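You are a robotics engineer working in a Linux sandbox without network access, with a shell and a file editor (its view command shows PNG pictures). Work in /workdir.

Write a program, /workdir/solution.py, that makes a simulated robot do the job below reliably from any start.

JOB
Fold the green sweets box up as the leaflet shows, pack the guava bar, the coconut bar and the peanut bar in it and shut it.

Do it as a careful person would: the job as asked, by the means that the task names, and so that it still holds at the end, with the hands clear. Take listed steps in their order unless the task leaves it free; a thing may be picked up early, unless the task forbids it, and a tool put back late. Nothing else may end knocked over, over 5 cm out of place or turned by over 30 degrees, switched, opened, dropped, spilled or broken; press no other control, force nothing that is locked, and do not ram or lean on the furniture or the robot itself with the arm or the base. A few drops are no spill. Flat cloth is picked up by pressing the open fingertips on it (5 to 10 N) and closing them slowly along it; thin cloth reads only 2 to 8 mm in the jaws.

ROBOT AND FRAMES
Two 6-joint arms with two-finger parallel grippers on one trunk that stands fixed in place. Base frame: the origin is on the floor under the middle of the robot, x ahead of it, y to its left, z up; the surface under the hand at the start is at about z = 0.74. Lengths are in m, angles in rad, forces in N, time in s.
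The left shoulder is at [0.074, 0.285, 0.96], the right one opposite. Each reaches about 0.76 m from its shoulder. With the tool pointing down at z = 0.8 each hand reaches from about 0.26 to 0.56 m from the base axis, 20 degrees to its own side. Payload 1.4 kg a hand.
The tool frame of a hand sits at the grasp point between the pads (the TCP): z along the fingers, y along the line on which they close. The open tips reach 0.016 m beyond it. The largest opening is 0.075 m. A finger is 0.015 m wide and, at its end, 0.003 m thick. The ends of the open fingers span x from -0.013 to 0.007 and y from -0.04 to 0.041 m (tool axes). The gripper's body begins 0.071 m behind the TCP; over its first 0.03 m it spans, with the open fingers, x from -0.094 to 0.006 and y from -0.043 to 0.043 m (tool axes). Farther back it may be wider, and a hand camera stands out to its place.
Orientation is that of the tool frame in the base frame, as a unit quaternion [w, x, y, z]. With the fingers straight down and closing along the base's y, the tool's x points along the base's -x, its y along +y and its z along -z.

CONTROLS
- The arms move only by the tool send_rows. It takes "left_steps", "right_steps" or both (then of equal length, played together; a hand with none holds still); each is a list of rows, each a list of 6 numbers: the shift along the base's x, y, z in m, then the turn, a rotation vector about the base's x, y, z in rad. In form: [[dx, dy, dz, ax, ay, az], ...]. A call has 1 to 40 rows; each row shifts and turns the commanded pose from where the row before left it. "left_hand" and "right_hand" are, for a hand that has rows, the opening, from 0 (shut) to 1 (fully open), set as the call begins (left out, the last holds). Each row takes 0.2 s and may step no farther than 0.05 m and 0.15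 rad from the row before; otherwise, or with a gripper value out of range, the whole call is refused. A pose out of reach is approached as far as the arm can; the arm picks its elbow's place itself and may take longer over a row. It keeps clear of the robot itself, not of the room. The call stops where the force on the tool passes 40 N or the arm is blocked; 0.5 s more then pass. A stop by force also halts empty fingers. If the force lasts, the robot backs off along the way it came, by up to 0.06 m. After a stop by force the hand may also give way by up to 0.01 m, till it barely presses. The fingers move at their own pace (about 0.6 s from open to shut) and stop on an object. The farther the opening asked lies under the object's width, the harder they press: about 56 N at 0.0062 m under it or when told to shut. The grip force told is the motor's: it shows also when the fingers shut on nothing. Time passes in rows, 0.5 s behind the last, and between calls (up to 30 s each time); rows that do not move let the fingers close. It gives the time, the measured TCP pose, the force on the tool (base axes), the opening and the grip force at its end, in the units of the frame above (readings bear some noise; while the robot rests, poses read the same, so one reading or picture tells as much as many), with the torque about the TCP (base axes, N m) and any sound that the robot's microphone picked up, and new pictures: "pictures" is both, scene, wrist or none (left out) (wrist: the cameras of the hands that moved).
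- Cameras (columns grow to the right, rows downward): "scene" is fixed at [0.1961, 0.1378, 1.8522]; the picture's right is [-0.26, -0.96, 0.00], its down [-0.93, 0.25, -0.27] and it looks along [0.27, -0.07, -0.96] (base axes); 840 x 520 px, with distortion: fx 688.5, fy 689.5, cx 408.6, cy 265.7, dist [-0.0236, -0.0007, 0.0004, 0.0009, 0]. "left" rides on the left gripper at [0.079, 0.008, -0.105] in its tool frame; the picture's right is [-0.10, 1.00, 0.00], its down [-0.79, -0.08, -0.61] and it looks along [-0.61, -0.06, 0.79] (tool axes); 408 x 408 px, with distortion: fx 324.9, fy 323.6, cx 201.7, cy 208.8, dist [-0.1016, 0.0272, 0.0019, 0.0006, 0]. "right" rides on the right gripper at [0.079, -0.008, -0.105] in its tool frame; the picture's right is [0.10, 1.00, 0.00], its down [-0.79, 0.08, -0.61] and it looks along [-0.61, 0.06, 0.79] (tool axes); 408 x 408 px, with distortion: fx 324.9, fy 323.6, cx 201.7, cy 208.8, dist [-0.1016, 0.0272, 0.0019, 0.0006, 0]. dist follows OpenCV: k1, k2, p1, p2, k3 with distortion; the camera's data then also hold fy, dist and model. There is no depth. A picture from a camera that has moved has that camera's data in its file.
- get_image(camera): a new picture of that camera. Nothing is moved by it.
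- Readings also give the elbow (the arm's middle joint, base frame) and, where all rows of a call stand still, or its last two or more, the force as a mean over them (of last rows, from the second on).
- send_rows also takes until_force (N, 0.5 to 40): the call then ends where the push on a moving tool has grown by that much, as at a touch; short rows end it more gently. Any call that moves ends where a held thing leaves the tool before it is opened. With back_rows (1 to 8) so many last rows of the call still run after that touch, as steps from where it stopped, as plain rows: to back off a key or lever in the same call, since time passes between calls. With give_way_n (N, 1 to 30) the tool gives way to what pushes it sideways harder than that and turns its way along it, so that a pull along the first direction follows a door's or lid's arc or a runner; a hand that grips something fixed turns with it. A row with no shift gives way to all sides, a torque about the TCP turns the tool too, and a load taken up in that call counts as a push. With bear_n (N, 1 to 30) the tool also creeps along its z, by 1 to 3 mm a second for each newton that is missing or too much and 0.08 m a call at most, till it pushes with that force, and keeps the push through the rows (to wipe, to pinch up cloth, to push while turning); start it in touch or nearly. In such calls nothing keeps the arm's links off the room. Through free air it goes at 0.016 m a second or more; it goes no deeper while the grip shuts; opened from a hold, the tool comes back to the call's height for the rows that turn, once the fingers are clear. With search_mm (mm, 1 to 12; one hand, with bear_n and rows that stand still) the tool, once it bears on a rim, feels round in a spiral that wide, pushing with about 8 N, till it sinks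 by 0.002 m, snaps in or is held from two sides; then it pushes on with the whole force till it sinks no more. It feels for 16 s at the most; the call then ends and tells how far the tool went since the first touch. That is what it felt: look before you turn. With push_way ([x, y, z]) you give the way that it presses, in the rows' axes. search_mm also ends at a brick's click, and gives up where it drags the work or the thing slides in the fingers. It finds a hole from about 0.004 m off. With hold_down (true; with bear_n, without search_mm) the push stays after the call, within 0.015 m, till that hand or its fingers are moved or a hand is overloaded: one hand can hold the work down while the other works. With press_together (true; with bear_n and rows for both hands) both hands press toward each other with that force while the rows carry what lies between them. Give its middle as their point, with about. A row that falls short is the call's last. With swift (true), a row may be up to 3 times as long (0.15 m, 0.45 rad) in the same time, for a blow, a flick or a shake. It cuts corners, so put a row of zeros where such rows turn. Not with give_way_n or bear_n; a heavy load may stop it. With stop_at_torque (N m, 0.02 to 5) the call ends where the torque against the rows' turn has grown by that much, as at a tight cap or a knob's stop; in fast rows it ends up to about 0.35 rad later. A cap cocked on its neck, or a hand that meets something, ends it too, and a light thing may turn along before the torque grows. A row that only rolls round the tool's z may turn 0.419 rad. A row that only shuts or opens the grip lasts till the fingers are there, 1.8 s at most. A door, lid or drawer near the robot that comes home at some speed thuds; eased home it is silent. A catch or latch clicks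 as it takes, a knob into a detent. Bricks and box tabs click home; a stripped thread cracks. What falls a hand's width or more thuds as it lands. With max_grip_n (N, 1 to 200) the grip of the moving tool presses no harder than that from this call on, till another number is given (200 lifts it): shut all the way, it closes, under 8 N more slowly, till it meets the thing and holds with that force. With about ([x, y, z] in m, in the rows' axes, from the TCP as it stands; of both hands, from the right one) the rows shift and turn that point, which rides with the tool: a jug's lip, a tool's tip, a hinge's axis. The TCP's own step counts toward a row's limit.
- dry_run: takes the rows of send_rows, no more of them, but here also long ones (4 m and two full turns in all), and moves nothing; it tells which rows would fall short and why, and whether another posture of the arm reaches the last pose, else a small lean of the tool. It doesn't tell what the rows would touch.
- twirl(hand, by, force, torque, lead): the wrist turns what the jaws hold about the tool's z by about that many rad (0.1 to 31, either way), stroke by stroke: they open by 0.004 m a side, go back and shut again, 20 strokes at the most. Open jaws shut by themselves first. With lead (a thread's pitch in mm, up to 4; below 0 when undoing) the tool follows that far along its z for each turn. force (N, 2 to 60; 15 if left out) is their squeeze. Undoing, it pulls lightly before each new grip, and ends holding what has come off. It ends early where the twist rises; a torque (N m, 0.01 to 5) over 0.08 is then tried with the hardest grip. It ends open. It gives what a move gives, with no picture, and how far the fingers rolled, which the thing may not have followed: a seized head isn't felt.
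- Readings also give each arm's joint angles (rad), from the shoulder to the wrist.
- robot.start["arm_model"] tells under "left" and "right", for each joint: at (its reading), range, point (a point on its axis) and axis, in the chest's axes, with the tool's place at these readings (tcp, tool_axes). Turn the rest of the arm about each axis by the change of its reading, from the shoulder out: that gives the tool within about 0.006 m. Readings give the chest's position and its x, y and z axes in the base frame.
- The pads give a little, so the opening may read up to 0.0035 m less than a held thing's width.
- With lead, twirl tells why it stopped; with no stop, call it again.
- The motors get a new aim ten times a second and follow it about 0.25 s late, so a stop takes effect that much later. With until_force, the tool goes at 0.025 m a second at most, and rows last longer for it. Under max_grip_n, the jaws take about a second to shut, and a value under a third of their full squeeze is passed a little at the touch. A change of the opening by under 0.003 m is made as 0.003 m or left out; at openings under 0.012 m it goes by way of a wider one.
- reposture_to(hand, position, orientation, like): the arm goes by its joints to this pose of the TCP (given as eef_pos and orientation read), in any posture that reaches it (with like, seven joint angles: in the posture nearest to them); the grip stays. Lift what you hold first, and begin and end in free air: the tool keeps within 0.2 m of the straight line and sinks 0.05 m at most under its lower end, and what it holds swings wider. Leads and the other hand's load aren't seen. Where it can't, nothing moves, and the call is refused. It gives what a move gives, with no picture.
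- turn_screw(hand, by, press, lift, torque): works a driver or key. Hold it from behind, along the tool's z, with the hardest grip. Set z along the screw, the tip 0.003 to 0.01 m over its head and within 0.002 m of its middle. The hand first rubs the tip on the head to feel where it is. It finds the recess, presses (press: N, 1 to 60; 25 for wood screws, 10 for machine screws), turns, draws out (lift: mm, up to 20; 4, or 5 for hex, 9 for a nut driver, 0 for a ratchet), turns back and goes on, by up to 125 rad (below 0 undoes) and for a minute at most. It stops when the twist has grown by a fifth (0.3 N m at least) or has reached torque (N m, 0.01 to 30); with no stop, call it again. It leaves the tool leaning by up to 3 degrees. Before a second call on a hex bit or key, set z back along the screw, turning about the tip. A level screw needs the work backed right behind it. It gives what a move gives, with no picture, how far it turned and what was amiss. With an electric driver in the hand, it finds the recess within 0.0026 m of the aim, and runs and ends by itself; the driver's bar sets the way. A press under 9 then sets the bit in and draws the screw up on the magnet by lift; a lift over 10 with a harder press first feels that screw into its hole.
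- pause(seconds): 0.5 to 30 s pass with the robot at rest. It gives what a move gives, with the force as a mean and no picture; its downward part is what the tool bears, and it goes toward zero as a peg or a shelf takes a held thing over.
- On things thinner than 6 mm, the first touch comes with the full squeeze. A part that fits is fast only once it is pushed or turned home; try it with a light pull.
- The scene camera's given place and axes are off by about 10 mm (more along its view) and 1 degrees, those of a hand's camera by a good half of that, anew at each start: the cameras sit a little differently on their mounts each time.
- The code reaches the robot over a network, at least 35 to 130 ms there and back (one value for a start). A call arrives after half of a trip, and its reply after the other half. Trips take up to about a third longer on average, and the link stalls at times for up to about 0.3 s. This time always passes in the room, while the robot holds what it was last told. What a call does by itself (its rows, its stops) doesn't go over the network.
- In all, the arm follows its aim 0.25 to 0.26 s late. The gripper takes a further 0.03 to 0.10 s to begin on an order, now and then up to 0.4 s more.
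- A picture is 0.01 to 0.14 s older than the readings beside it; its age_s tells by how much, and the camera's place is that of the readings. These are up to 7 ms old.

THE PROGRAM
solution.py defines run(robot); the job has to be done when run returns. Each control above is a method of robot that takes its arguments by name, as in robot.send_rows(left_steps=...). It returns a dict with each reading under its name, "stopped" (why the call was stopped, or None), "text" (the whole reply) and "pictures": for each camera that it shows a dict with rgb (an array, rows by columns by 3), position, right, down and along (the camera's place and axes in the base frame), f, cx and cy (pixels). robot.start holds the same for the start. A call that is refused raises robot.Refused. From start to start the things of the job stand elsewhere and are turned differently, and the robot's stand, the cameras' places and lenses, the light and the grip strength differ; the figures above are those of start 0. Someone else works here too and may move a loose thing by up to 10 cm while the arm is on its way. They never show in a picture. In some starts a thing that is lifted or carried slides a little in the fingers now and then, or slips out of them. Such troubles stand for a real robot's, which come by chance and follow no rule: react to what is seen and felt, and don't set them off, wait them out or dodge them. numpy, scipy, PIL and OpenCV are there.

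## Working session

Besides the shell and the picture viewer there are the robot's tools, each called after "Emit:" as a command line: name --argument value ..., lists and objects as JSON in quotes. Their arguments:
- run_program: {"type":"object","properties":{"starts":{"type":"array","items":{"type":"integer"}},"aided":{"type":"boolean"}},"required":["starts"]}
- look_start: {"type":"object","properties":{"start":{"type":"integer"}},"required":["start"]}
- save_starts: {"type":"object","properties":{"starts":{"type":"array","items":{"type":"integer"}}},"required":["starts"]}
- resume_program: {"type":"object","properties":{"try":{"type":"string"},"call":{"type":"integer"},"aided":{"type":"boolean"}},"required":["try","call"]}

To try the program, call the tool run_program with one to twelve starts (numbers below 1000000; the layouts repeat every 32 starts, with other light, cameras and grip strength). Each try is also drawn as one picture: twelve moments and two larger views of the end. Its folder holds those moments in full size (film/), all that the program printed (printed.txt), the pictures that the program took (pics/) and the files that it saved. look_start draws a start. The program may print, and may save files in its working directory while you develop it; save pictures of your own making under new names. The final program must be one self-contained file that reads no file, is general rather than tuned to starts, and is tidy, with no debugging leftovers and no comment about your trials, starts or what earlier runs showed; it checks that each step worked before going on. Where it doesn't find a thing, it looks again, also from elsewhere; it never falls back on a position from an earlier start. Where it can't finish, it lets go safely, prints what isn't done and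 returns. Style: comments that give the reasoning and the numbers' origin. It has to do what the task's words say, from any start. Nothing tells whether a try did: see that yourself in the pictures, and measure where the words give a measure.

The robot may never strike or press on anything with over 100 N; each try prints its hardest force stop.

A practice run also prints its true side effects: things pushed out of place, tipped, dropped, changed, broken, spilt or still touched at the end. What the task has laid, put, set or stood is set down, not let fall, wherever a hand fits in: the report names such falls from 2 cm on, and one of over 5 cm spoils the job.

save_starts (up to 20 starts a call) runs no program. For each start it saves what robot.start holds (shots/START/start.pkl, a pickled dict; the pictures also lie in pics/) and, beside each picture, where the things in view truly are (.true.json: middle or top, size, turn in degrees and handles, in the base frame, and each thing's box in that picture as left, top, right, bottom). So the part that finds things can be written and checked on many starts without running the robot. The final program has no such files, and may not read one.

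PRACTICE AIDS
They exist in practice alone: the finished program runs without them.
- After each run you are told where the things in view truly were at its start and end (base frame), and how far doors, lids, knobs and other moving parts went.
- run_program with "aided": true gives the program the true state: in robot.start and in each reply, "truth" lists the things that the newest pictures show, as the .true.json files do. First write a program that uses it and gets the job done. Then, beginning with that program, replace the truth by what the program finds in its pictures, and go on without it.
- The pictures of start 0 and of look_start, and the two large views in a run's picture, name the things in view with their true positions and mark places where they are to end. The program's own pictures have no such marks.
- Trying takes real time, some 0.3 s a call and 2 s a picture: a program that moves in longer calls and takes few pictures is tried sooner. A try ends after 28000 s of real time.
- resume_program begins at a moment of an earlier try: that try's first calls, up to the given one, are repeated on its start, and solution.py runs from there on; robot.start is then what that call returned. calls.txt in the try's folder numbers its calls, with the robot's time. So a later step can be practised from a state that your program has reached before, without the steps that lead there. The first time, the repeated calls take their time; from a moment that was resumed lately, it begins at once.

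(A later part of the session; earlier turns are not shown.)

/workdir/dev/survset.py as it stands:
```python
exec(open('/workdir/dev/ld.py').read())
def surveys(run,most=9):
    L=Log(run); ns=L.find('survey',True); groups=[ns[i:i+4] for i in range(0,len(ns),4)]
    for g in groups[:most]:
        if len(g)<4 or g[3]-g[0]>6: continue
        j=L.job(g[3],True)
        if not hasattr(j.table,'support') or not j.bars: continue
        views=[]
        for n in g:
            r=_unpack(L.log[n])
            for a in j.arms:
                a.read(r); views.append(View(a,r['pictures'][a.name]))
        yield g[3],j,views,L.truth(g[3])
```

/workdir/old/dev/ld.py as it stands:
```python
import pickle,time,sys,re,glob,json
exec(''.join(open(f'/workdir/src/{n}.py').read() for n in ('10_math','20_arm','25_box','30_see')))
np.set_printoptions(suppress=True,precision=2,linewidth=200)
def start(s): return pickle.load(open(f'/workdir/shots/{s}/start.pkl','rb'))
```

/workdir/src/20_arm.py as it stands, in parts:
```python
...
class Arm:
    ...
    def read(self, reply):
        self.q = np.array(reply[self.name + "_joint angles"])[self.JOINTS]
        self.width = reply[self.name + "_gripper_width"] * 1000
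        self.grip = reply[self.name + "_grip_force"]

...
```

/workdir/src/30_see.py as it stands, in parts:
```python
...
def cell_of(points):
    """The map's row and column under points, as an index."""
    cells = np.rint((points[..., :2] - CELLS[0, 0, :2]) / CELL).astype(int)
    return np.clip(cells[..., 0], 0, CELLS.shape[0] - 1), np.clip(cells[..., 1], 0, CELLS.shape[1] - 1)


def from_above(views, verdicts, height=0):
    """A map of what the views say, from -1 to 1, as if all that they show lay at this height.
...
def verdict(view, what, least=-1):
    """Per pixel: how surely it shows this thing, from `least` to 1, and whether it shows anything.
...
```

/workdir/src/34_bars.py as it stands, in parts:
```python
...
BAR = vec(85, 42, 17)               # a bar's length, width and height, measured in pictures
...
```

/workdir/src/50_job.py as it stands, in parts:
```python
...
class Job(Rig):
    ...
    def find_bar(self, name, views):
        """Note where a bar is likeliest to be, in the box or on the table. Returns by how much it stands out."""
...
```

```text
truly, parts that move: green sweets box right outer wall turns from 90 (shut) to 0 (open) degrees: -0 at the start, -0.1 to 90.5 on the way, 89.6 at the end; green sweets box right wall top turns from 90 (shut) to 0 (open) degrees: 0 at the start, 0 to 99.1 on the way, 81.1 at the end; green sweets box right back ear turns from 90 (shut) to 0 (open) degrees: 0 at the start, -21.2 to 163.5 on the way, 89.5 at the end; green sweets box right inner wall turns from 90 (shut) to 0 (open) degrees: 0 at the start, 0 to 111.2 on the way, 98.2 at the end; green sweets box right front ear turns from 90 (shut) to 0 (open) degrees: -0 at the start, -43.9 to 172 on the way, 89.5 at the end; green sweets box back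 wall turns from 90 (shut) to 0 (open) degrees: -0 at the start, -0.1 to 145.7 on the way, 91.1 at the end; green sweets box front wall turns from 90 (shut) to 0 (open) degrees: 0 at the start, 0 to 152.4 on the way, 89.3 at the end; green sweets box right lid wing turns from 90 (shut) to 0 (open) degrees: 0 at the start, 0 to 166.8 on the way, 89.1 at the end
troubles 0 | The box is folded, packed and shut.

start 104: the program ran to its end; ended at 1119 s after 510 calls; force stops 0; side effects: none; picture: runs/080_start104/film.png
truly, at the start (base frame, m): green sweets box middle [0.317, -0.024, 0.741], turned -106.0 degrees; guava bar middle [0.271, 0.224, 0.748], turned 150.0 degrees; green sweets box inside top [0.321, -0.025, 0.743], turned -106.0 degrees; coconut bar middle [0.276, -0.314, 0.748], turned 89.0 degrees; peanut bar middle [0.473, 0.197, 0.748], turned -86.0 degrees; green sweets box right outer wall middle [0.286, -0.135, 0.741], turned to -0.0 degrees (shut 90.0, open 0.0); green sweets box right wall top middle [0.276, -0.168, 0.741], turned to 0.0 degrees (shut 90.0, open 0.0); green sweets box right back ear middle [0.372, -0.149, 0.741], turned to 0.0 degrees (shut 90.0, open 0.0); green sweets box right inner wall middle [0.267, -0.201, 0.741], turned to 0.0 degrees (shut 90.0, open 0.0); green sweets box left wall top middle [0.357, 0.12, 0.741], turned to 0.0 degrees (shut 90.0, open 0.0); green sweets box left outer wall middle [0.348, 0.087, 0.741], turned to -0.0 degrees (shut 90.0, open 0.0); green sweets box left inner wall middle [0.367, 0.153, 0.741], turned to 0.0 degrees (shut 90.0, open 0.0); green sweets box left front ear middle [0.262, 0.1, 0.741], turned to -0.0 degrees (shut 90.0, open 0.0); green sweets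 box right front ear middle [0.205, -0.102, 0.741], turned to -0.0 degrees (shut 90.0, open 0.0); green sweets box back wall middle [0.402, -0.048, 0.741], turned to -0.0 degrees (shut 90.0, open 0.0); green sweets box front wall middle [0.232, 0.0, 0.741], turned to 0.0 degrees (shut 90.0, open 0.0)
truly, at the end (base frame, m): green sweets box right wall top middle [0.401, -0.094, 0.805], turned to 81.3 degrees (shut 90.0, open 0.0); green sweets box left wall top middle [0.41, 0.066, 0.805], turned to 80.2 degrees (shut 90.0, open 0.0); green sweets box left outer wall middle [0.41, 0.069, 0.773], turned to 89.6 degrees (shut 90.0, open 0.0); green sweets box right outer wall middle [0.401, -0.098, 0.773], turned to 89.6 degrees (shut 90.0, open 0.0); green sweets box left lid wing middle [0.411, 0.057, 0.779], turned to 90.2 degrees (shut 90.0, open 0.0); green sweets box right lid wing middle [0.403, -0.087, 0.779], turned to 89.1 degrees (shut 90.0, open 0.0); green sweets box left inner wall middle [0.41, 0.062, 0.775], turned to 99.0 degrees (shut 90.0, open 0.0); green sweets box right inner wall middle [0.401, -0.091, 0.775], turned to 97.9 degrees (shut 90.0, open 0.0); green sweets box lid middle [0.406, -0.014, 0.802], turned to 91.1 degrees (shut 90.0, open 0.0); green sweets box front wall middle [0.349, -0.011, 0.773], turned to 89.3 degrees (shut 90.0, open 0.0); green sweets box tuck flap middle [0.352, -0.011, 0.772], turned to 88.5 degrees (shut 90.0, open 0.0); green sweets box back wall middle [0.461, -0.018, 0.773], turned to 91.1 degrees (shut 90.0, open 0.0); leaflet middle [0.718, 0.27, 0.873], turned -88.0 degrees
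truly, parts that move: green sweets box right outer wall turns from 90 (shut) to 0 (open) degrees: -0 at the start, -0.1 to 90.4 on the way, 89.6 at the end; green sweets box right wall top turns from 90 (shut) to 0 (open) degrees: 0 at the start, 0 to 99.2 on the way, 81.3 at the end; green sweets box right back ear turns from 90 (shut) to 0 (open) degrees: 0 at the start, -16.1 to 159.4 on the way, 89.5 at the end; green sweets box right inner wall turns from 90 (shut) to 0 (open) degrees: 0 at the start, 0 to 102.3 on the way, 97.9 at the end; green sweets box left wall top turns from 90 (shut) to 0 (open) degrees: 0 at the start, -0.1 to 99.1 on the way, 80.2 at the end; green sweets box left outer wall turns from 90 (shut) to 0 (open) degrees: -0 at the start, -0.3 to 90.4 on the way, 89.6 at the end; green sweets box left inner wall turns from 90 (shut) to 0 (open) degrees: 0 at the start, 0 to 111.1 on the way, 99 at the end; green sweets box left front ear turns from 90 (shut) to 0 (open) degrees: -0 at the start, -38.1 to 172 on the way, 89.5 at the end
troubles 0 | The box is folded, packed and shut.

start 107: the program ran to its end; ended at 1195 s after 528 calls; force stops 0; side effects: none; picture: runs/080_start107/film.png
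truly, at the start (base frame, m): green sweets box middle [0.488, -0.058, 0.741], turned -48.0 degrees; guava bar middle [0.657, 0.295, 0.748], turned -75.0 degrees; green sweets box inside top [0.491, -0.055, 0.743], turned -48.0 degrees; coconut bar middle [0.389, -0.316, 0.748], turned 95.0 degrees; peanut bar middle [0.467, 0.297, 0.748], turned -136.0 degrees; green sweets box left front ear middle [0.353, -0.039, 0.741], turned to -0.0 degrees (shut 90.0, open 0.0); green sweets box front wall middle [0.423, -0.117, 0.741], turned to 0.0 degrees (shut 90.0, open 0.0); green sweets box left outer wall middle [0.41, 0.027, 0.741], turned to -0.0 degrees (shut 90.0, open 0.0); green sweets box right front ear middle [0.495, -0.194, 0.741], turned to -0.0 degrees (shut 90.0, open 0.0); green sweets box left wall top middle [0.387, 0.053, 0.741], turned to 0.0 degrees (shut 90.0, open 0.0); green sweets box left inner wall middle [0.364, 0.078, 0.741], turned to 0.0 degrees (shut 90.0, open 0.0); green sweets box right outer wall middle [0.565, -0.142, 0.741], turned to -0.0 degrees (shut 90.0, open 0.0); green sweets box left back ear middle [0.481, 0.078, 0.741], turned to 0.0 degrees (shut 90.0, open 0.0); green sweets box back wall middle [0.553, 0.002, 0.741], turned to -0.0 degrees (shut 90.0, open 0.0); green sweets box right wall top middle [0.589, -0.168, 0.741], turned to 0.0 degrees (shut 90.0, open 0.0); green sweets box right inner wall middle [0.612, -0.193, 0.741], turned to 0.0 degrees (shut 90.0, open 0.0)
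truly, at the end (base frame, m): green sweets box left wall top middle [0.418, 0.07, 0.805], turned to 80.6 degrees (shut 90.0, open 0.0); green sweets box right wall top middle [0.412, -0.09, 0.805], turned to 80.7 degrees (shut 90.0, open 0.0); green sweets box left outer wall middle [0.418, 0.073, 0.773], turned to 89.6 degrees (shut 90.0, open 0.0); green sweets box left lid wing middle [0.418, 0.062, 0.779], turned to 90.4 degrees (shut 90.0, open 0.0); green sweets box left inner wall middle [0.417, 0.066, 0.775], turned to 98.7 degrees (shut 90.0, open 0.0); green sweets box right outer wall middle [0.412, -0.094, 0.773], turned to 89.6 degrees (shut 90.0, open 0.0); green sweets box right lid wing middle [0.413, -0.083, 0.779], turned to 89.1 degrees (shut 90.0, open 0.0); green sweets box right inner wall middle [0.412, -0.087, 0.775], turned to 98.6 degrees (shut 90.0, open 0.0); green sweets box lid middle [0.415, -0.01, 0.802], turned to 91.1 degrees (shut 90.0, open 0.0); green sweets box front wall middle [0.358, -0.008, 0.773], turned to 89.2 degrees (shut 90.0, open 0.0); green sweets box tuck flap middle [0.361, -0.008, 0.772], turned to 88.5 degrees (shut 90.0, open 0.0); green sweets box back wall middle [0.471, -0.012, 0.773], turned to 91.2 degrees (shut 90.0, open 0.0)
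truly, parts that move: green sweets box left front ear turns from 90 (shut) to 0 (open) degrees: -0 at the start, -32.8 to 172 on the way, 89.5 at the end; green sweets box front wall turns from 90 (shut) to 0 (open) degrees: 0 at the start, 0 to 149.6 on the way, 89.2 at the end; green sweets box left outer wall turns from 90 (shut) to 0 (open) degrees: -0 at the start, -0.1 to 90.4 on the way, 89.6 at the end; green sweets box right front ear turns from 90 (shut) to 0 (open) degrees: -0 at the start, -32.8 to 172 on the way, 89.5 at the end; green sweets box left wall top turns from 90 (shut) to 0 (open) degrees: 0 at the start, 0 to 99.4 on the way, 80.6 at the end; green sweets box left inner wall turns from 90 (shut) to 0 (open) degrees: 0 at the start, -0.1 to 111.2 on the way, 98.7 at the end; green sweets box right outer wall turns from 90 (shut) to 0 (open) degrees: -0 at the start, -0.3 to 90.5 on the way, 89.6 at the end; green sweets box left back ear turns from 90 (shut) to 0 (open) degrees: 0 at the start, -17.2 to 161.4 on the way, 89.5 at the end
troubles 0 | The box is folded, packed and shut.

start 109: the program ran to its end; ended at 1236 s after 523 calls; force stops 0; side effects: none; picture: runs/080_start109/film.png
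truly, at the start (base frame, m): green sweets box middle [0.436, 0.035, 0.741], turned -11.0 degrees; guava bar middle [0.327, 0.295, 0.748], turned 75.0 degrees; green sweets box inside top [0.437, 0.039, 0.743], turned -11.0 degrees; coconut bar middle [0.404, -0.253, 0.748], turned -81.0 degrees; peanut bar middle [0.503, 0.389, 0.748], turned 114.0 degrees; green sweets box left lid wing middle [0.377, 0.225, 0.741], turned to 0.0 degrees (shut 90.0, open 0.0); green sweets box left back ear middle [0.35, 0.141, 0.741], turned to 0.0 degrees (shut 90.0, open 0.0); green sweets box lid middle [0.47, 0.206, 0.741], turned to -0.0 degrees (shut 90.0, open 0.0); green sweets box back wall middle [0.453, 0.122, 0.741], turned to -0.0 degrees (shut 90.0, open 0.0); green sweets box left outer wall middle [0.323, 0.057, 0.741], turned to -0.0 degrees (shut 90.0, open 0.0); green sweets box left wall top middle [0.289, 0.064, 0.741], turned to -0.0 degrees (shut 90.0, open 0.0); green sweets box left inner wall middle [0.256, 0.071, 0.741], turned to -0.0 degrees (shut 90.0, open 0.0); green sweets box tuck flap middle [0.486, 0.287, 0.741], turned to -0.0 degrees (shut 90.0, open 0.0); green sweets box left front ear middle [0.316, -0.029, 0.741], turned to -0.0 degrees (shut 90.0, open 0.0); green sweets box right lid wing middle [0.564, 0.188, 0.741], turned to 0.0 degrees (shut 90.0, open 0.0); green sweets box front wall middle [0.419, -0.051, 0.741], turned to 0.0 degrees (shut 90.0, open 0.0)
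truly, at the end (base frame, m): green sweets box right wall top middle [0.419, -0.093, 0.805], turned to 80.8 degrees (shut 90.0, open 0.0); green sweets box left wall top middle [0.426, 0.067, 0.805], turned to 80.3 degrees (shut 90.0, open 0.0); green sweets box right outer wall middle [0.419, -0.097, 0.773], turned to 89.6 degrees (shut 90.0, open 0.0); green sweets box right lid wing middle [0.42, -0.085, 0.779], turned to 89.1 degrees (shut 90.0, open 0.0); green sweets box left outer wall middle [0.426, 0.07, 0.773], turned to 89.6 degrees (shut 90.0, open 0.0); green sweets box right inner wall middle [0.419, -0.089, 0.775], turned to 98.5 degrees (shut 90.0, open 0.0); green sweets box left lid wing middle [0.426, 0.059, 0.779], turned to 89.1 degrees (shut 90.0, open 0.0); green sweets box left inner wall middle [0.426, 0.063, 0.775], turned to 99.0 degrees (shut 90.0, open 0.0); green sweets box lid middle [0.423, -0.013, 0.802], turned to 91.2 degrees (shut 90.0, open 0.0); green sweets box front wall middle [0.365, -0.011, 0.773], turned to 89.2 degrees (shut 90.0, open 0.0); green sweets box tuck flap middle [0.368, -0.011, 0.772], turned to 88.3 degrees (shut 90.0, open 0.0); green sweets box back wall middle [0.478, -0.016, 0.773], turned to 91.2 degrees (shut 90.0, open 0.0)
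truly, parts that move: green sweets box left lid wing turns from 90 (shut) to 0 (open) degrees: 0 at the start, 0 to 165.4 on the way, 89.1 at the end; green sweets box left back ear turns from 90 (shut) to 0 (open) degrees: 0 at the start, -19.6 to 163.9 on the way, 89.5 at the end; green sweets box lid turns from 90 (shut) to 0 (open) degrees: -0 at the start, -10.8 to 91.3 on the way, 91.2 at the end; green sweets box back wall turns from 90 (shut) to 0 (open) degrees: -0 at the start, -0.1 to 145.1 on the way, 91.2 at the end; green sweets box left outer wall turns from 90 (shut) to 0 (open) degrees: -0 at the start, -0.1 to 90.4 on the way, 89.6 at the end; green sweets box left wall top turns from 90 (shut) to 0 (open) degrees: -0 at the start, -0 to 99.3 on the way, 80.3 at the end; green sweets box left inner wall turns from 90 (shut) to 0 (open) degrees: -0 at the start, -0 to 111.2 on the way, 99 at the end; green sweets box tuck flap turns from 90 (shut) to 0 (open) degrees: -0 at the start, -0 to 136.7 on the way, 88.3 at the end
troubles 0 | The box is folded, packed and shut.

start 111: the program ran to its end; ended at 1248 s after 560 calls; force stops 0; side effects: none; picture: runs/080_start111/film.png
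truly, at the start (base frame, m): green sweets box middle [0.458, -0.019, 0.741], turned -160.0 degrees; guava bar middle [0.429, 0.255, 0.748], turned -56.0 degrees; green sweets box inside top [0.459, -0.022, 0.743], turned -160.0 degrees; coconut bar middle [0.465, -0.351, 0.748], turned -177.0 degrees; peanut bar middle [0.536, 0.236, 0.748], turned -78.0 degrees; green sweets box right inner wall middle [0.285, -0.083, 0.741], turned to -0.0 degrees (shut 90.0, open 0.0); green sweets box right wall top middle [0.317, -0.071, 0.741], turned to -0.0 degrees (shut 90.0, open 0.0); green sweets box right outer wall middle [0.35, -0.059, 0.741], turned to -0.0 degrees (shut 90.0, open 0.0); green sweets box right back ear middle [0.39, -0.136, 0.741], turned to 0.0 degrees (shut 90.0, open 0.0); green sweets box front wall middle [0.427, 0.064, 0.741], turned to 0.0 degrees (shut 90.0, open 0.0); green sweets box right front ear middle [0.329, 0.026, 0.741], turned to -0.0 degrees (shut 90.0, open 0.0); green sweets box right lid wing middle [0.429, -0.216, 0.741], turned to 0.0 degrees (shut 90.0, open 0.0); green sweets box back wall middle [0.489, -0.101, 0.741], turned to -0.0 degrees (shut 90.0, open 0.0); green sweets box left front ear middle [0.526, 0.099, 0.741], turned to -0.0 degrees (shut 90.0, open 0.0); green sweets box lid middle [0.519, -0.182, 0.741], turned to -0.0 degrees (shut 90.0, open 0.0); green sweets box left outer wall middle [0.566, 0.021, 0.741], turned to -0.0 degrees (shut 90.0, open 0.0)
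truly, at the end (base frame, m): green sweets box middle [0.392, -0.022, 0.741], turned -90.0 degrees; green sweets box left wall top middle [0.392, 0.058, 0.805], turned to 81.3 degrees (shut 90.0, open 0.0); green sweets box right wall top middle [0.393, -0.103, 0.805], turned to 80.8 degrees (shut 90.0, open 0.0); green sweets box left outer wall middle [0.392, 0.061, 0.773], turned to 89.6 degrees (shut 90.0, open 0.0); green sweets box left lid wing middle [0.393, 0.05, 0.779], turned to 89.1 degrees (shut 90.0, open 0.0); green sweets box left inner wall middle [0.392, 0.054, 0.775], turned to 98.0 degrees (shut 90.0, open 0.0); green sweets box right outer wall middle [0.393, -0.106, 0.773], turned to 89.6 degrees (shut 90.0, open 0.0); green sweets box right lid wing middle [0.394, -0.094, 0.779], turned to 89.8 degrees (shut 90.0, open 0.0); green sweets box right inner wall middle [0.393, -0.099, 0.775], turned to 98.4 degrees (shut 90.0, open 0.0); green sweets box lid middle [0.393, -0.022, 0.802], turned to 91.3 degrees (shut 90.0, open 0.0); green sweets box front wall middle [0.335, -0.023, 0.773], turned to 89.3 degrees (shut 90.0, open 0.0); green sweets box tuck flap middle [0.338, -0.023, 0.772], turned to 88.3 degrees (shut 90.0, open 0.0); green sweets box back wall middle [0.448, -0.022, 0.773], turned to 91.1 degrees (shut 90.0, open 0.0)
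truly, parts that move: green sweets box right inner wall turns from 90 (shut) to 0 (open) degrees: -0 at the start, -0 to 110 on the way, 98.4 at the end; green sweets box right wall top turns from 90 (shut) to 0 (open) degrees: -0 at the start, -0 to 99 on the way, 80.8 at the end; green sweets box right outer wall turns from 90 (shut) to 0 (open) degrees: -0 at the start, -1 to 90.4 on the way, 89.6 at the end; green sweets box right back ear turns from 90 (shut) to 0 (open) degrees: 0 at the start, -18 to 158.3 on the way, 89.5 at the end; green sweets box front wall turns from 90 (shut) to 0 (open) degrees: 0 at the start, 0 to 156.5 on the way, 89.3 at the end; green sweets box right front ear turns from 90 (shut) to 0 (open) degrees: -0 at the start, -58.1 to 172 on the way, 89.5 at the end; green sweets box right lid wing turns from 90 (shut) to 0 (open) degrees: 0 at the start, -1.5 to 168 on the way, 89.8 at the end; green sweets box back wall turns from 90 (shut) to 0 (open) degrees: -0 at the start, -0.1 to 144.5 on the way, 91.1 at the end
troubles 2 | The box is folded, packed and shut.

start 121: the program ran to its end; ended at 1224 s after 532 calls; force stops 0; side effects: none; picture: runs/080_start121/film.png
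truly, at the start (base frame, m): green sweets box middle [0.466, -0.078, 0.741], turned 154.0 degrees; guava bar middle [0.493, 0.378, 0.748], turned -41.0 degrees; green sweets box inside top [0.464, -0.082, 0.743], turned 154.0 degrees; coconut bar middle [0.6, -0.365, 0.748], turned -114.0 degrees; peanut bar middle [0.471, 0.245, 0.748], turned 170.0 degrees; green sweets box right inner wall middle [0.301, 0.003, 0.741], turned to -0.0 degrees (shut 90.0, open 0.0); green sweets box right front ear middle [0.411, 0.046, 0.741], turned to -0.0 degrees (shut 90.0, open 0.0); green sweets box right wall top middle [0.332, -0.012, 0.741], turned to -0.0 degrees (shut 90.0, open 0.0); green sweets box right outer wall middle [0.363, -0.027, 0.741], turned to -0.0 degrees (shut 90.0, open 0.0); green sweets box right back ear middle [0.334, -0.109, 0.741], turned to 0.0 degrees (shut 90.0, open 0.0); green sweets box tuck flap middle [0.352, -0.309, 0.741], turned to -0.0 degrees (shut 90.0, open 0.0); green sweets box front wall middle [0.505, 0.0, 0.741], turned to 0.0 degrees (shut 90.0, open 0.0); green sweets box back wall middle [0.427, -0.157, 0.741], turned to -0.0 degrees (shut 90.0, open 0.0); green sweets box lid middle [0.389, -0.235, 0.741], turned to -0.0 degrees (shut 90.0, open 0.0); green sweets box right lid wing middle [0.303, -0.193, 0.741], turned to 0.0 degrees (shut 90.0, open 0.0); green sweets box left lid wing middle [0.474, -0.277, 0.741], turned to 0.0 degrees (shut 90.0, open 0.0)
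truly, at the end (base frame, m): green sweets box left wall top middle [0.395, 0.063, 0.805], turned to 81.0 degrees (shut 90.0, open 0.0); green sweets box right wall top middle [0.407, -0.097, 0.805], turned to 81.4 degrees (shut 90.0, open 0.0); green sweets box left outer wall middle [0.395, 0.066, 0.773], turned to 89.6 degrees (shut 90.0, open 0.0); green sweets box left lid wing middle [0.397, 0.055, 0.779], turned to 89.1 degrees (shut 90.0, open 0.0); green sweets box left inner wall middle [0.396, 0.059, 0.775], turned to 98.3 degrees (shut 90.0, open 0.0); green sweets box right outer wall middle [0.407, -0.101, 0.773], turned to 89.6 degrees (shut 90.0, open 0.0); green sweets box right lid wing middle [0.407, -0.09, 0.779], turned to 89.1 degrees (shut 90.0, open 0.0); green sweets box right inner wall middle [0.407, -0.094, 0.775], turned to 97.9 degrees (shut 90.0, open 0.0); green sweets box lid middle [0.401, -0.017, 0.802], turned to 91.3 degrees (shut 90.0, open 0.0); green sweets box front wall middle [0.344, -0.022, 0.773], turned to 89.3 degrees (shut 90.0, open 0.0); green sweets box tuck flap middle [0.347, -0.021, 0.772], turned to 88.3 degrees (shut 90.0, open 0.0); green sweets box back wall middle [0.457, -0.013, 0.773], turned to 91.1 degrees (shut 90.0, open 0.0)
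truly, parts that move: green sweets box right inner wall turns from 90 (shut) to 0 (open) degrees: -0 at the start, -0 to 110.9 on the way, 97.9 at the end; green sweets box right front ear turns from 90 (shut) to 0 (open) degrees: -0 at the start, -33.5 to 172 on the way, 89.5 at the end; green sweets box right wall top turns from 90 (shut) to 0 (open) degrees: -0 at the start, -0 to 99.2 on the way, 81.4 at the end; green sweets box right outer wall turns from 90 (shut) to 0 (open) degrees: -0 at the start, -8.6 to 90.4 on the way, 89.6 at the end; green sweets box right back ear turns from 90 (shut) to 0 (open) degrees: 0 at the start, -24.2 to 160.5 on the way, 89.5 at the end; green sweets box tuck flap turns from 90 (shut) to 0 (open) degrees: -0 at the start, -0 to 124.7 on the way, 88.3 at the end; green sweets box front wall turns from 90 (shut) to 0 (open) degrees: 0 at the start, 0 to 149.7 on the way, 89.3 at the end; green sweets box back wall turns from 90 (shut) to 0 (open) degrees: -0 at the start, -0.2 to 146.9 on the way, 91.1 at the end
troubles 0 | The box is folded, packed and shut.

start 122: the program ran to its end; ended at 1148 s after 532 calls; force stops 0; side effects: none; picture: runs/080_start122/film.png
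truly, at the start (base frame, m): green sweets box middle [0.419, -0.05, 0.741], turned -79.0 degrees; guava bar middle [0.477, 0.248, 0.748], turned 17.0 degrees; green sweets box inside top [0.423, -0.05, 0.743], turned -79.0 degrees; coconut bar middle [0.468, -0.431, 0.748], turned -12.0 degrees; peanut bar middle [0.613, 0.249, 0.748], turned -141.0 degrees; green sweets box left inner wall middle [0.385, 0.131, 0.741], turned to 0.0 degrees (shut 90.0, open 0.0); green sweets box left wall top middle [0.391, 0.097, 0.741], turned to 0.0 degrees (shut 90.0, open 0.0); green sweets box left front ear middle [0.314, 0.037, 0.741], turned to -0.0 degrees (shut 90.0, open 0.0); green sweets box left outer wall middle [0.398, 0.063, 0.741], turned to -0.0 degrees (shut 90.0, open 0.0); green sweets box left back ear middle [0.485, 0.069, 0.741], turned to 0.0 degrees (shut 90.0, open 0.0); green sweets box front wall middle [0.333, -0.067, 0.741], turned to 0.0 degrees (shut 90.0, open 0.0); green sweets box back wall middle [0.506, -0.034, 0.741], turned to -0.0 degrees (shut 90.0, open 0.0); green sweets box left lid wing middle [0.573, 0.076, 0.741], turned to 0.0 degrees (shut 90.0, open 0.0); green sweets box right front ear middle [0.353, -0.17, 0.741], turned to -0.0 degrees (shut 90.0, open 0.0); green sweets box lid middle [0.59, -0.018, 0.741], turned to -0.0 degrees (shut 90.0, open 0.0); green sweets box right outer wall middle [0.44, -0.163, 0.741], turned to -0.0 degrees (shut 90.0, open 0.0)
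truly, at the end (base frame, m): green sweets box left wall top middle [0.423, 0.045, 0.805], turned to 80.1 degrees (shut 90.0, open 0.0); green sweets box right wall top middle [0.414, -0.116, 0.805], turned to 81.5 degrees (shut 90.0, open 0.0); green sweets box left outer wall middle [0.424, 0.048, 0.773], turned to 89.6 degrees (shut 90.0, open 0.0); green sweets box right outer wall middle [0.414, -0.119, 0.773], turned to 89.6 degrees (shut 90.0, open 0.0); green sweets box left lid wing middle [0.424, 0.037, 0.779], turned to 89.1 degrees (shut 90.0, open 0.0); green sweets box right lid wing middle [0.415, -0.108, 0.779], turned to 89.1 degrees (shut 90.0, open 0.0); green sweets box left inner wall middle [0.423, 0.041, 0.775], turned to 99.2 degrees (shut 90.0, open 0.0); green sweets box right inner wall middle [0.414, -0.112, 0.775], turned to 97.8 degrees (shut 90.0, open 0.0); green sweets box lid middle [0.419, -0.036, 0.802], turned to 91.2 degrees (shut 90.0, open 0.0); green sweets box front wall middle [0.362, -0.032, 0.773], turned to 89.2 degrees (shut 90.0, open 0.0); green sweets box tuck flap middle [0.365, -0.032, 0.772], turned to 88.4 degrees (shut 90.0, open 0.0); green sweets box back wall middle [0.474, -0.039, 0.773], turned to 91.2 degrees (shut 90.0, open 0.0)
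truly, parts that move: green sweets box left inner wall turns from 90 (shut) to 0 (open) degrees: 0 at the start, -0.1 to 109.1 on the way, 99.2 at the end; green sweets box left wall top turns from 90 (shut) to 0 (open) degrees: 0 at the start, 0 to 99.2 on the way, 80.1 at the end; green sweets box left front ear turns from 90 (shut) to 0 (open) degrees: -0 at the start, -51.5 to 171.1 on the way, 89.5 at the end; green sweets box left outer wall turns from 90 (shut) to 0 (open) degrees: -0 at the start, -0.1 to 90.4 on the way, 89.6 at the end; green sweets box left back ear turns from 90 (shut) to 0 (open) degrees: 0 at the start, -20.4 to 161.6 on the way, 89.5 at the end; green sweets box front wall turns from 90 (shut) to 0 (open) degrees: 0 at the start, 0 to 154.5 on the way, 89.2 at the end; green sweets box back wall turns from 90 (shut) to 0 (open) degrees: -0 at the start, -0.1 to 145.4 on the way, 91.2 at the end; green sweets box left lid wing turns from 90 (shut) to 0 (open) degrees: 0 at the start, 0 to 166.3 on the way, 89.1 at the end
troubles 0 | The box is folded, packed and shut.

start 124: the program ran to its end; ended at 1140 s after 502 calls; force stops 0; side effects: none; picture: runs/080_start124/film.png
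truly, at the start (base frame, m): green sweets box middle [0.482, -0.079, 0.741], turned -162.0 degrees; guava bar middle [0.374, 0.338, 0.748], turned 146.0 degrees; green sweets box inside top [0.484, -0.083, 0.743], turned -162.0 degrees; coconut bar middle [0.477, -0.406, 0.748], turned 12.0 degrees; peanut bar middle [0.398, 0.141, 0.748], turned 73.0 degrees; green sweets box right inner wall middle [0.307, -0.136, 0.741], turned to -0.0 degrees (shut 90.0, open 0.0); green sweets box right wall top middle [0.34, -0.125, 0.741], turned to -0.0 degrees (shut 90.0, open 0.0); green sweets box right outer wall middle [0.373, -0.115, 0.741], turned to -0.0 degrees (shut 90.0, open 0.0); green sweets box right front ear middle [0.356, -0.029, 0.741], turned to -0.0 degrees (shut 90.0, open 0.0); green sweets box right back ear middle [0.409, -0.194, 0.741], turned to 0.0 degrees (shut 90.0, open 0.0); green sweets box front wall middle [0.455, 0.004, 0.741], turned to 0.0 degrees (shut 90.0, open 0.0); green sweets box right lid wing middle [0.446, -0.275, 0.741], turned to 0.0 degrees (shut 90.0, open 0.0); green sweets box back wall middle [0.51, -0.163, 0.741], turned to -0.0 degrees (shut 90.0, open 0.0); green sweets box lid middle [0.536, -0.245, 0.741], turned to -0.0 degrees (shut 90.0, open 0.0); green sweets box left outer wall middle [0.592, -0.044, 0.741], turned to -0.0 degrees (shut 90.0, open 0.0); green sweets box left front ear middle [0.556, 0.036, 0.741], turned to -0.0 degrees (shut 90.0, open 0.0)
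truly, at the end (base frame, m): green sweets box right wall top middle [0.393, -0.101, 0.805], turned to 80.5 degrees (shut 90.0, open 0.0); green sweets box left wall top middle [0.399, 0.06, 0.805], turned to 80.4 degrees (shut 90.0, open 0.0); green sweets box right outer wall middle [0.393, -0.104, 0.773], turned to 89.6 degrees (shut 90.0, open 0.0); green sweets box right lid wing middle [0.395, -0.093, 0.779], turned to 89.3 degrees (shut 90.0, open 0.0); green sweets box right inner wall middle [0.393, -0.097, 0.775], turned to 98.8 degrees (shut 90.0, open 0.0); green sweets box left outer wall middle [0.399, 0.063, 0.773], turned to 89.6 degrees (shut 90.0, open 0.0); green sweets box left lid wing middle [0.399, 0.052, 0.779], turned to 89.5 degrees (shut 90.0, open 0.0); green sweets box left inner wall middle [0.398, 0.056, 0.775], turned to 98.9 degrees (shut 90.0, open 0.0); green sweets box lid middle [0.396, -0.02, 0.802], turned to 91.2 degrees (shut 90.0, open 0.0); green sweets box front wall middle [0.339, -0.019, 0.773], turned to 89.2 degrees (shut 90.0, open 0.0); green sweets box tuck flap middle [0.342, -0.019, 0.772], turned to 88.4 degrees (shut 90.0, open 0.0); green sweets box back wall middle [0.452, -0.022, 0.773], turned to 91.2 degrees (shut 90.0, open 0.0)
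truly, parts that move: green sweets box right inner wall turns from 90 (shut) to 0 (open) degrees: -0 at the start, -0 to 111.9 on the way, 98.8 at the end; green sweets box right wall top turns from 90 (shut) to 0 (open) degrees: -0 at the start, -0 to 99 on the way, 80.5 at the end; green sweets box right outer wall turns from 90 (shut) to 0 (open) degrees: -0 at the start, -0.3 to 90.5 on the way, 89.6 at the end; green sweets box right front ear turns from 90 (shut) to 0 (open) degrees: -0 at the start, -57.8 to 172 on the way, 89.5 at the end; green sweets box right back ear turns from 90 (shut) to 0 (open) degrees: 0 at the start, -18.9 to 163.2 on the way, 89.5 at the end; green sweets box front wall turns from 90 (shut) to 0 (open) degrees: 0 at the start, -0.1 to 156.4 on the way, 89.2 at the end; green sweets box right lid wing turns from 90 (shut) to 0 (open) degrees: 0 at the start, -1.4 to 167 on the way, 89.3 at the end; green sweets box back wall turns from 90 (shut) to 0 (open) degrees: -0 at the start, -0.1 to 144.8 on the way, 91.2 at the end
troubles 0 | The box is folded, packed and shut.

start 125: the program ran to its end; ended at 1157 s after 509 calls; force stops 0; side effects: none; picture: runs/080_start125/film.png
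truly, at the start (base frame, m): green sweets box middle [0.297, -0.135, 0.741], turned -105.0 degrees; guava bar middle [0.426, 0.093, 0.748], turned -13.0 degrees; green sweets box inside top [0.301, -0.136, 0.743], turned -105.0 degrees; coconut bar middle [0.266, -0.376, 0.748], turned 171.0 degrees; peanut bar middle [0.352, 0.306, 0.748], turned -66.0 degrees; green sweets box left front ear middle [0.241, -0.011, 0.741], turned to -0.0 degrees (shut 90.0, open 0.0); green sweets box left wall top middle [0.336, 0.01, 0.741], turned to 0.0 degrees (shut 90.0, open 0.0); green sweets box left inner wall middle [0.345, 0.043, 0.741], turned to 0.0 degrees (shut 90.0, open 0.0); green sweets box left outer wall middle [0.327, -0.024, 0.741], turned to -0.0 degrees (shut 90.0, open 0.0); green sweets box front wall middle [0.212, -0.112, 0.741], turned to 0.0 degrees (shut 90.0, open 0.0); green sweets box left back ear middle [0.408, -0.056, 0.741], turned to 0.0 degrees (shut 90.0, open 0.0); green sweets box right outer wall middle [0.267, -0.246, 0.741], turned to -0.0 degrees (shut 90.0, open 0.0); green sweets box right back ear middle [0.353, -0.259, 0.741], turned to 0.0 degrees (shut 90.0, open 0.0); green sweets box right wall top middle [0.258, -0.28, 0.741], turned to 0.0 degrees (shut 90.0, open 0.0); green sweets box right inner wall middle [0.249, -0.313, 0.741], turned to 0.0 degrees (shut 90.0, open 0.0); green sweets box back wall middle [0.382, -0.158, 0.741], turned to -0.0 degrees (shut 90.0, open 0.0)
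truly, at the end (base frame, m): green sweets box right wall top middle [0.406, -0.098, 0.805], turned to 81.4 degrees (shut 90.0, open 0.0); green sweets box left wall top middle [0.404, 0.062, 0.805], turned to 80.8 degrees (shut 90.0, open 0.0); green sweets box right outer wall middle [0.406, -0.102, 0.773], turned to 89.6 degrees (shut 90.0, open 0.0); green sweets box left outer wall middle [0.404, 0.065, 0.773], turned to 89.6 degrees (shut 90.0, open 0.0); green sweets box right lid wing middle [0.406, -0.09, 0.779], turned to 89.1 degrees (shut 90.0, open 0.0); green sweets box left lid wing middle [0.405, 0.054, 0.779], turned to 89.8 degrees (shut 90.0, open 0.0); green sweets box right inner wall middle [0.406, -0.094, 0.775], turned to 97.9 degrees (shut 90.0, open 0.0); green sweets box left inner wall middle [0.404, 0.058, 0.775], turned to 98.5 degrees (shut 90.0, open 0.0); green sweets box lid middle [0.405, -0.018, 0.802], turned to 91.3 degrees (shut 90.0, open 0.0); green sweets box front wall middle [0.348, -0.019, 0.773], turned to 89.3 degrees (shut 90.0, open 0.0); green sweets box tuck flap middle [0.351, -0.019, 0.772], turned to 88.3 degrees (shut 90.0, open 0.0); green sweets box back wall middle [0.461, -0.018, 0.773], turned to 91.1 degrees (shut 90.0, open 0.0); leaflet middle [0.678, 0.319, 0.873], turned -81.0 degrees
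truly, parts that move: green sweets box left front ear turns from 90 (shut) to 0 (open) degrees: -0 at the start, -57.2 to 172 on the way, 89.5 at the end; green sweets box left wall top turns from 90 (shut) to 0 (open) degrees: 0 at the start, 0 to 99.2 on the way, 80.8 at the end; green sweets box left inner wall turns from 90 (shut) to 0 (open) degrees: 0 at the start, -0.1 to 109.1 on the way, 98.5 at the end; green sweets box left outer wall turns from 90 (shut) to 0 (open) degrees: -0 at the start, -0.1 to 90.4 on the way, 89.6 at the end; green sweets box front wall turns from 90 (shut) to 0 (open) degrees: 0 at the start, 0 to 156.2 on the way, 89.3 at the end; green sweets box left back ear turns from 90 (shut) to 0 (open) degrees: 0 at the start, -17.4 to 159.9 on the way, 89.5 at the end; green sweets box right outer wall turns from 90 (shut) to 0 (open) degrees: -0 at the start, -0.1 to 90.4 on the way, 89.6 at the end; green sweets box right back ear turns from 90 (shut) to 0 (open) degrees: 0 at the start, -17.4 to 158.6 on the way, 89.5 at the end
troubles 0 | The box is folded, packed and shut.

start 97: the program ran to its end; ended at 1167 s after 525 calls; force stops 0; side effects: none; picture: runs/080_start97/film.png
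truly, at the start (base frame, m): green sweets box middle [0.397, -0.125, 0.741], turned -85.0 degrees; guava bar middle [0.289, 0.051, 0.748], turned -112.0 degrees; green sweets box inside top [0.401, -0.125, 0.743], turned -85.0 degrees; coconut bar middle [0.457, -0.449, 0.748], turned -177.0 degrees; peanut bar middle [0.494, 0.129, 0.748], turned 110.0 degrees; green sweets box right front ear middle [0.32, -0.237, 0.741], turned to -0.0 degrees (shut 90.0, open 0.0); green sweets box right outer wall middle [0.407, -0.239, 0.741], turned to -0.0 degrees (shut 90.0, open 0.0); green sweets box right wall top middle [0.41, -0.274, 0.741], turned to 0.0 degrees (shut 90.0, open 0.0); green sweets box front wall middle [0.31, -0.133, 0.741], turned to 0.0 degrees (shut 90.0, open 0.0); green sweets box right inner wall middle [0.413, -0.308, 0.741], turned to 0.0 degrees (shut 90.0, open 0.0); green sweets box right back ear middle [0.492, -0.222, 0.741], turned to 0.0 degrees (shut 90.0, open 0.0); green sweets box back wall middle [0.485, -0.117, 0.741], turned to -0.0 degrees (shut 90.0, open 0.0); green sweets box left front ear middle [0.301, -0.028, 0.741], turned to -0.0 degrees (shut 90.0, open 0.0); green sweets box left outer wall middle [0.387, -0.01, 0.741], turned to -0.0 degrees (shut 90.0, open 0.0); green sweets box right lid wing middle [0.579, -0.205, 0.741], turned to 0.0 degrees (shut 90.0, open 0.0); green sweets box left wall top middle [0.384, 0.024, 0.741], turned to 0.0 degrees (shut 90.0, open 0.0)
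truly, at the end (base frame, m): green sweets box middle [0.405, -0.033, 0.741], turned -90.0 degrees; green sweets box left wall top middle [0.405, 0.047, 0.805], turned to 80.8 degrees (shut 90.0, open 0.0); green sweets box right wall top middle [0.406, -0.113, 0.805], turned to 80.8 degrees (shut 90.0, open 0.0); green sweets box left outer wall middle [0.405, 0.05, 0.773], turned to 89.6 degrees (shut 90.0, open 0.0); green sweets box left lid wing middle [0.406, 0.039, 0.779], turned to 89.2 degrees (shut 90.0, open 0.0); green sweets box right outer wall middle [0.406, -0.117, 0.773], turned to 89.6 degrees (shut 90.0, open 0.0); green sweets box right lid wing middle [0.407, -0.105, 0.779], turned to 89.1 degrees (shut 90.0, open 0.0); green sweets box left inner wall middle [0.405, 0.043, 0.775], turned to 98.5 degrees (shut 90.0, open 0.0); green sweets box right inner wall middle [0.406, -0.109, 0.775], turned to 98.5 degrees (shut 90.0, open 0.0); green sweets box lid middle [0.406, -0.033, 0.802], turned to 91.2 degrees (shut 90.0, open 0.0); green sweets box front wall middle [0.348, -0.033, 0.773], turned to 89.2 degrees (shut 90.0, open 0.0); green sweets box tuck flap middle [0.351, -0.033, 0.772], turned to 88.4 degrees (shut 90.0, open 0.0); green sweets box back wall middle [0.461, -0.033, 0.773], turned to 91.2 degrees (shut 90.0, open 0.0); leaflet middle [0.689, 0.23, 0.873], turned -81.0 degrees
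truly, parts that move: green sweets box right front ear turns from 90 (shut) to 0 (open) degrees: -0 at the start, -29.1 to 172 on the way, 89.5 at the end; green sweets box right outer wall turns from 90 (shut) to 0 (open) degrees: -0 at the start, -0.1 to 90.4 on the way, 89.6 at the end; green sweets box right wall top turns from 90 (shut) to 0 (open) degrees: 0 at the start, 0 to 99.3 on the way, 80.8 at the end; green sweets box front wall turns from 90 (shut) to 0 (open) degrees: 0 at the start, 0 to 148.8 on the way, 89.2 at the end; green sweets box right inner wall turns from 90 (shut) to 0 (open) degrees: 0 at the start, 0 to 111.3 on the way, 98.5 at the end; green sweets box right back ear turns from 90 (shut) to 0 (open) degrees: 0 at the start, -17.1 to 155.8 on the way, 89.5 at the end; green sweets box back wall turns from 90 (shut) to 0 (open) degrees: -0 at the start, -0.1 to 144 on the way, 91.2 at the end; green sweets box left front ear turns from 90 (shut) to 0 (open) degrees: -0 at the start, -29.1 to 170.3 on the way, 89.5 at the end
troubles 0 | The box is folded, packed and shut.
```

```bash
cd /workdir && tail -32 runs/080_start89/full.txt | cut -c1-170; grep -A1 Trouble runs/080_start111/full.txt | cut -c1-170; for d in runs/080_*; do echo $d $(grep -c '^shut lid' $d/full.txt) $(grep -c '^fold ears' $d/full.txt) $(grep -c '^fold side' $d/full.txt) $(grep -c '^fold wing' $d/full.txt) $(grep -c '^raise' $d/full.txt) $(grep -c '^lift' $d/full.txt) $(grep -c '^pack' $d/full.txt); done
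```

```text
140 bars g(504,384,-42) c(712,448,-18)d(112,813) p(392,496,0)
set box straig 158 t442 407,-20,-90 d18,6,1
fold ears in 179 t496 408,-20,-90 d19,6,1 F74 B65 RFE98 RBE91
fold ears in 201 t558 409,-21,-90 d20,5,1 LFE98 LBE92
raise side 222 t604 410,-14,-89 d19,7,1 F89 RO35
250 heard click, click
fold side wall 258 t661 408,-10,-89 d19,7,1 B88 RFE90 RO90 RT81 RI98 LBE74
raise side 281 t702 403,-14,-90 d19,6,0 LO35
306 heard click, click
(422/61) fold side wall 314 t762 406,-14,-90 d20,5,1 LFE90 LBE90 LO90 LT81 LI99
(392/94) pack guava bar 336 t801 403,-11,-90 d18,7,2
341 bars c(684,556,18)d(84,921) p(392,496,0)
Trouble on the way to pack the coconut bar: the coconut bar is not where it was.
(401/83) pack coconut b 354 t847 406,-14,-91 d21,4,1
359 bars c(700,420,-78)d(100,785) p(392,496,0)
Trouble on the way to pack the coconut bar: the coconut bar is not where it was.
(411/76) pack coconut b 370 t887 404,-12,-91 d19,6,1
375 bars c(688,556,36)d(88,921) p(392,496,0)
Trouble on the way to pack the coconut bar: the coconut bar is not where it was.
(427/61) pack coconut b 385 t928 405,-12,-91 d20,6,1
390 bars c(712,416,72)d(112,781) p(388,496,0)
Trouble on the way to pack the coconut bar: the coconut bar is not where it was.
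(417/71) pack coconut b 401 t969 405,-13,-91 d20,5,1
406 bars c(700,420,-78)d(100,785) p(392,496,0)
Trouble on the way to pack the coconut bar: the coconut bar is not where it was.
(414/71) pack coconut b 417 t1008 404,-12,-91 d19,6,1
422 bars c(684,552,36)d(84,917) p(392,496,0)
Trouble on the way to pack the coconut bar: the coconut bar is not where it was.
(420/67) pack coconut b 434 t1051 404,-12,-91 d19,6,1
439 bars c(700,420,-78)d(100,785) p(392,496,0)
Stopped: it did not work to pack the coconut bar. Not done: pack the bars; shut the box.
calls 447 t 1079.5
Trouble on the way to move the peanut bar aside: the peanut bar is not where it was.
lay blank cros 68 t162 396,16,-179 d9,2,0
--
Trouble on the way to pack the coconut bar: the coconut bar is not in the fingers.
365 STOP ease:2 stopped in row 1 (right hand): the held thing left the tool; the commanded pose is now the measured one
runs/080_start104 2 2 2 1 3 2 0
runs/080_start107 2 2 2 2 3 2 1
runs/080_start109 2 2 2 2 2 2 0
runs/080_start111 2 2 1 1 3 2 0
runs/080_start121 2 2 1 1 3 2 2
runs/080_start122 1 2 0 1 2 3 0
runs/080_start124 2 2 1 2 2 2 0
runs/080_start125 2 2 2 2 3 2 1
runs/080_start22 2 2 2 2 3 2 0
runs/080_start72 2 2 2 2 3 2 0
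runs/080_start89 0 2 1 0 3 2 0
runs/080_start97 2 2 2 1 3 2 1
```

```bash
cd /workdir && timeout 500 dev/x <<'E'
exec(open('dev/survset.py').read())
ims=[]
for n,j,views,T in list(surveys('080_start89',3))[::2]:
    print(n,[a.table_colour for a in j.arms],j.find_bar('coconut',views),j.bars['coconut'].spot,T.T.get('leaflet',{}).get('centre'))
    votes = from_above(views, [verdict(view, 'coconut', -2) + np.float32((2, 0)) for view in views], BAR[2])
    im=cv2.cvtColor((np.clip(votes/6,0,1)*255).astype(np.uint8),cv2.COLOR_GRAY2BGR); im[(j.table.support>15)&(j.table.support<20)]=(0,255,0)
    i,k=cell_of(j.bars['coconut'].place); cv2.circle(im,(int(k),int(i)),14,(0,0,255),1); ims.append(cv2.resize(im[::-1,::-1],(600,386)))
top=np.hstack(ims); low=np.hstack([cv2.resize(v.picture['rgb'][...,::-1],(300,300)) for v in views if v.arm.name=='left'])
cv2.imwrite('v/m.png',np.vstack([top,low]))
E
cat dev/exptest.py
```

```text
47 [array([335.3, 295.5, 221. ], dtype=float32), array([202., 201., 177.], dtype=float32)] 3.2489784 [712. 420. -78.] [0.782, 0.374, 0.873]
exec(open('/workdir/dev/ld.py').read())
def expose(pic,g): return dict(pic,rgb=np.clip(pic['rgb']*g+np.random.randn(*pic['rgb'].shape)*0,0,255).astype(np.uint8)) if g!=1 else pic
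def bearings(run,level=None,show=False):
    L=Log(run); n1=[n for n in range(1,30) if 'after' in L.log[n]][0]; j=L.job(n1,True)
    ns=[n for n in range(1,7) if L.log[n]['pictures']][:4]; vs=[]
    old=[a.table_colour for a in j.arms]
    for n in ns:
        r=_unpack(L.log[n])
        for a,c in zip(j.arms,old):
            a.read(r); vs.append(View(a,expose(r['pictures'][a.name],level/c[1] if level else 1)))
    for a in j.arms: a.table_colour=table_colour([v for v in vs if v.arm is a])
    was=j.table.support; j.table=Table(vs,j.box); j.find_bars(vs); T=L.truth(n1)
    d=j.box.spot-true_spot(T)
    zone=(CELLS[...,0]>330)&(CELLS[...,0]<640)&(np.abs(CELLS[...,1])<520)
    tint=lambda c:np.round([(c[1]-c[0])/(c[1]+c[0]),(c[2]-c[1])/(c[2]+c[1])],3)
    print(run,level,'tint change',["%.3f %.3f"%tuple(tint(a.table_colour)-tint(c)) for a,c in zip(j.arms,old)],'lost',int(((was>10)&(j.table.support==0)&zone).sum()),'won',int(((was==0)&(j.table.support>10)&zone).sum()),
      {n[0]:int(length((b.spot-true_spot(T,n+' bar')-d)[:2])) for n,b in j.bars.items()})
    return j,vsTraceback (most recent call last):
  File "/tmp/an14195.py", line 10, in <module>
    cv2.imwrite('v/m.png',np.vstack([top,low]))
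                          ~~~~~~~~~^^^^^^^^^^^
    return _nx.concatenate(arrs, 0, dtype=dtype, casting=casting)
           ~~~~~~~~~~~~~~~^^^^^^^^^^^^^^^^^^^^^^^^^^^^^^^^^^^^^^^
ValueError: all the input array dimensions except for the concatenation axis must match exactly, but along dimension 1, the array at index 0 has size 600 and the array at index 1 has size 1200
```

```bash
cd /workdir && timeout 500 dev/x <<'E'
exec(open('dev/survset.py').read())
n,j,views,T=next(surveys('080_start89',3))
j.find_bar('coconut',views)
votes = from_above(views, [verdict(view, 'coconut', -2) + np.float32((2, 0)) for view in views], BAR[2])
tv=from_above(views, [verdict(view, 'table') for view in views])
ims=[]
for m in (votes/6,(tv+1)/2):
    im=cv2.cvtColor((np.clip(m,0,1)*255).astype(np.uint8),cv2.COLOR_GRAY2BGR); im[(j.table.support>15)&(j.table.support<20)]=(0,255,0)
    i,k=cell_of(j.bars['coconut'].place); cv2.circle(im,(int(k),int(i)),14,(0,0,255),1); ims.append(cv2.resize(im[::-1,::-1],(600,386)))
top=np.hstack(ims); low=np.hstack([cv2.resize(v.picture['rgb'][...,::-1],(300,300)) for v in views if v.arm.name=='left'])
cv2.imwrite('v/m.png',np.vstack([top,low]))
E
```

```text
(no output)
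```

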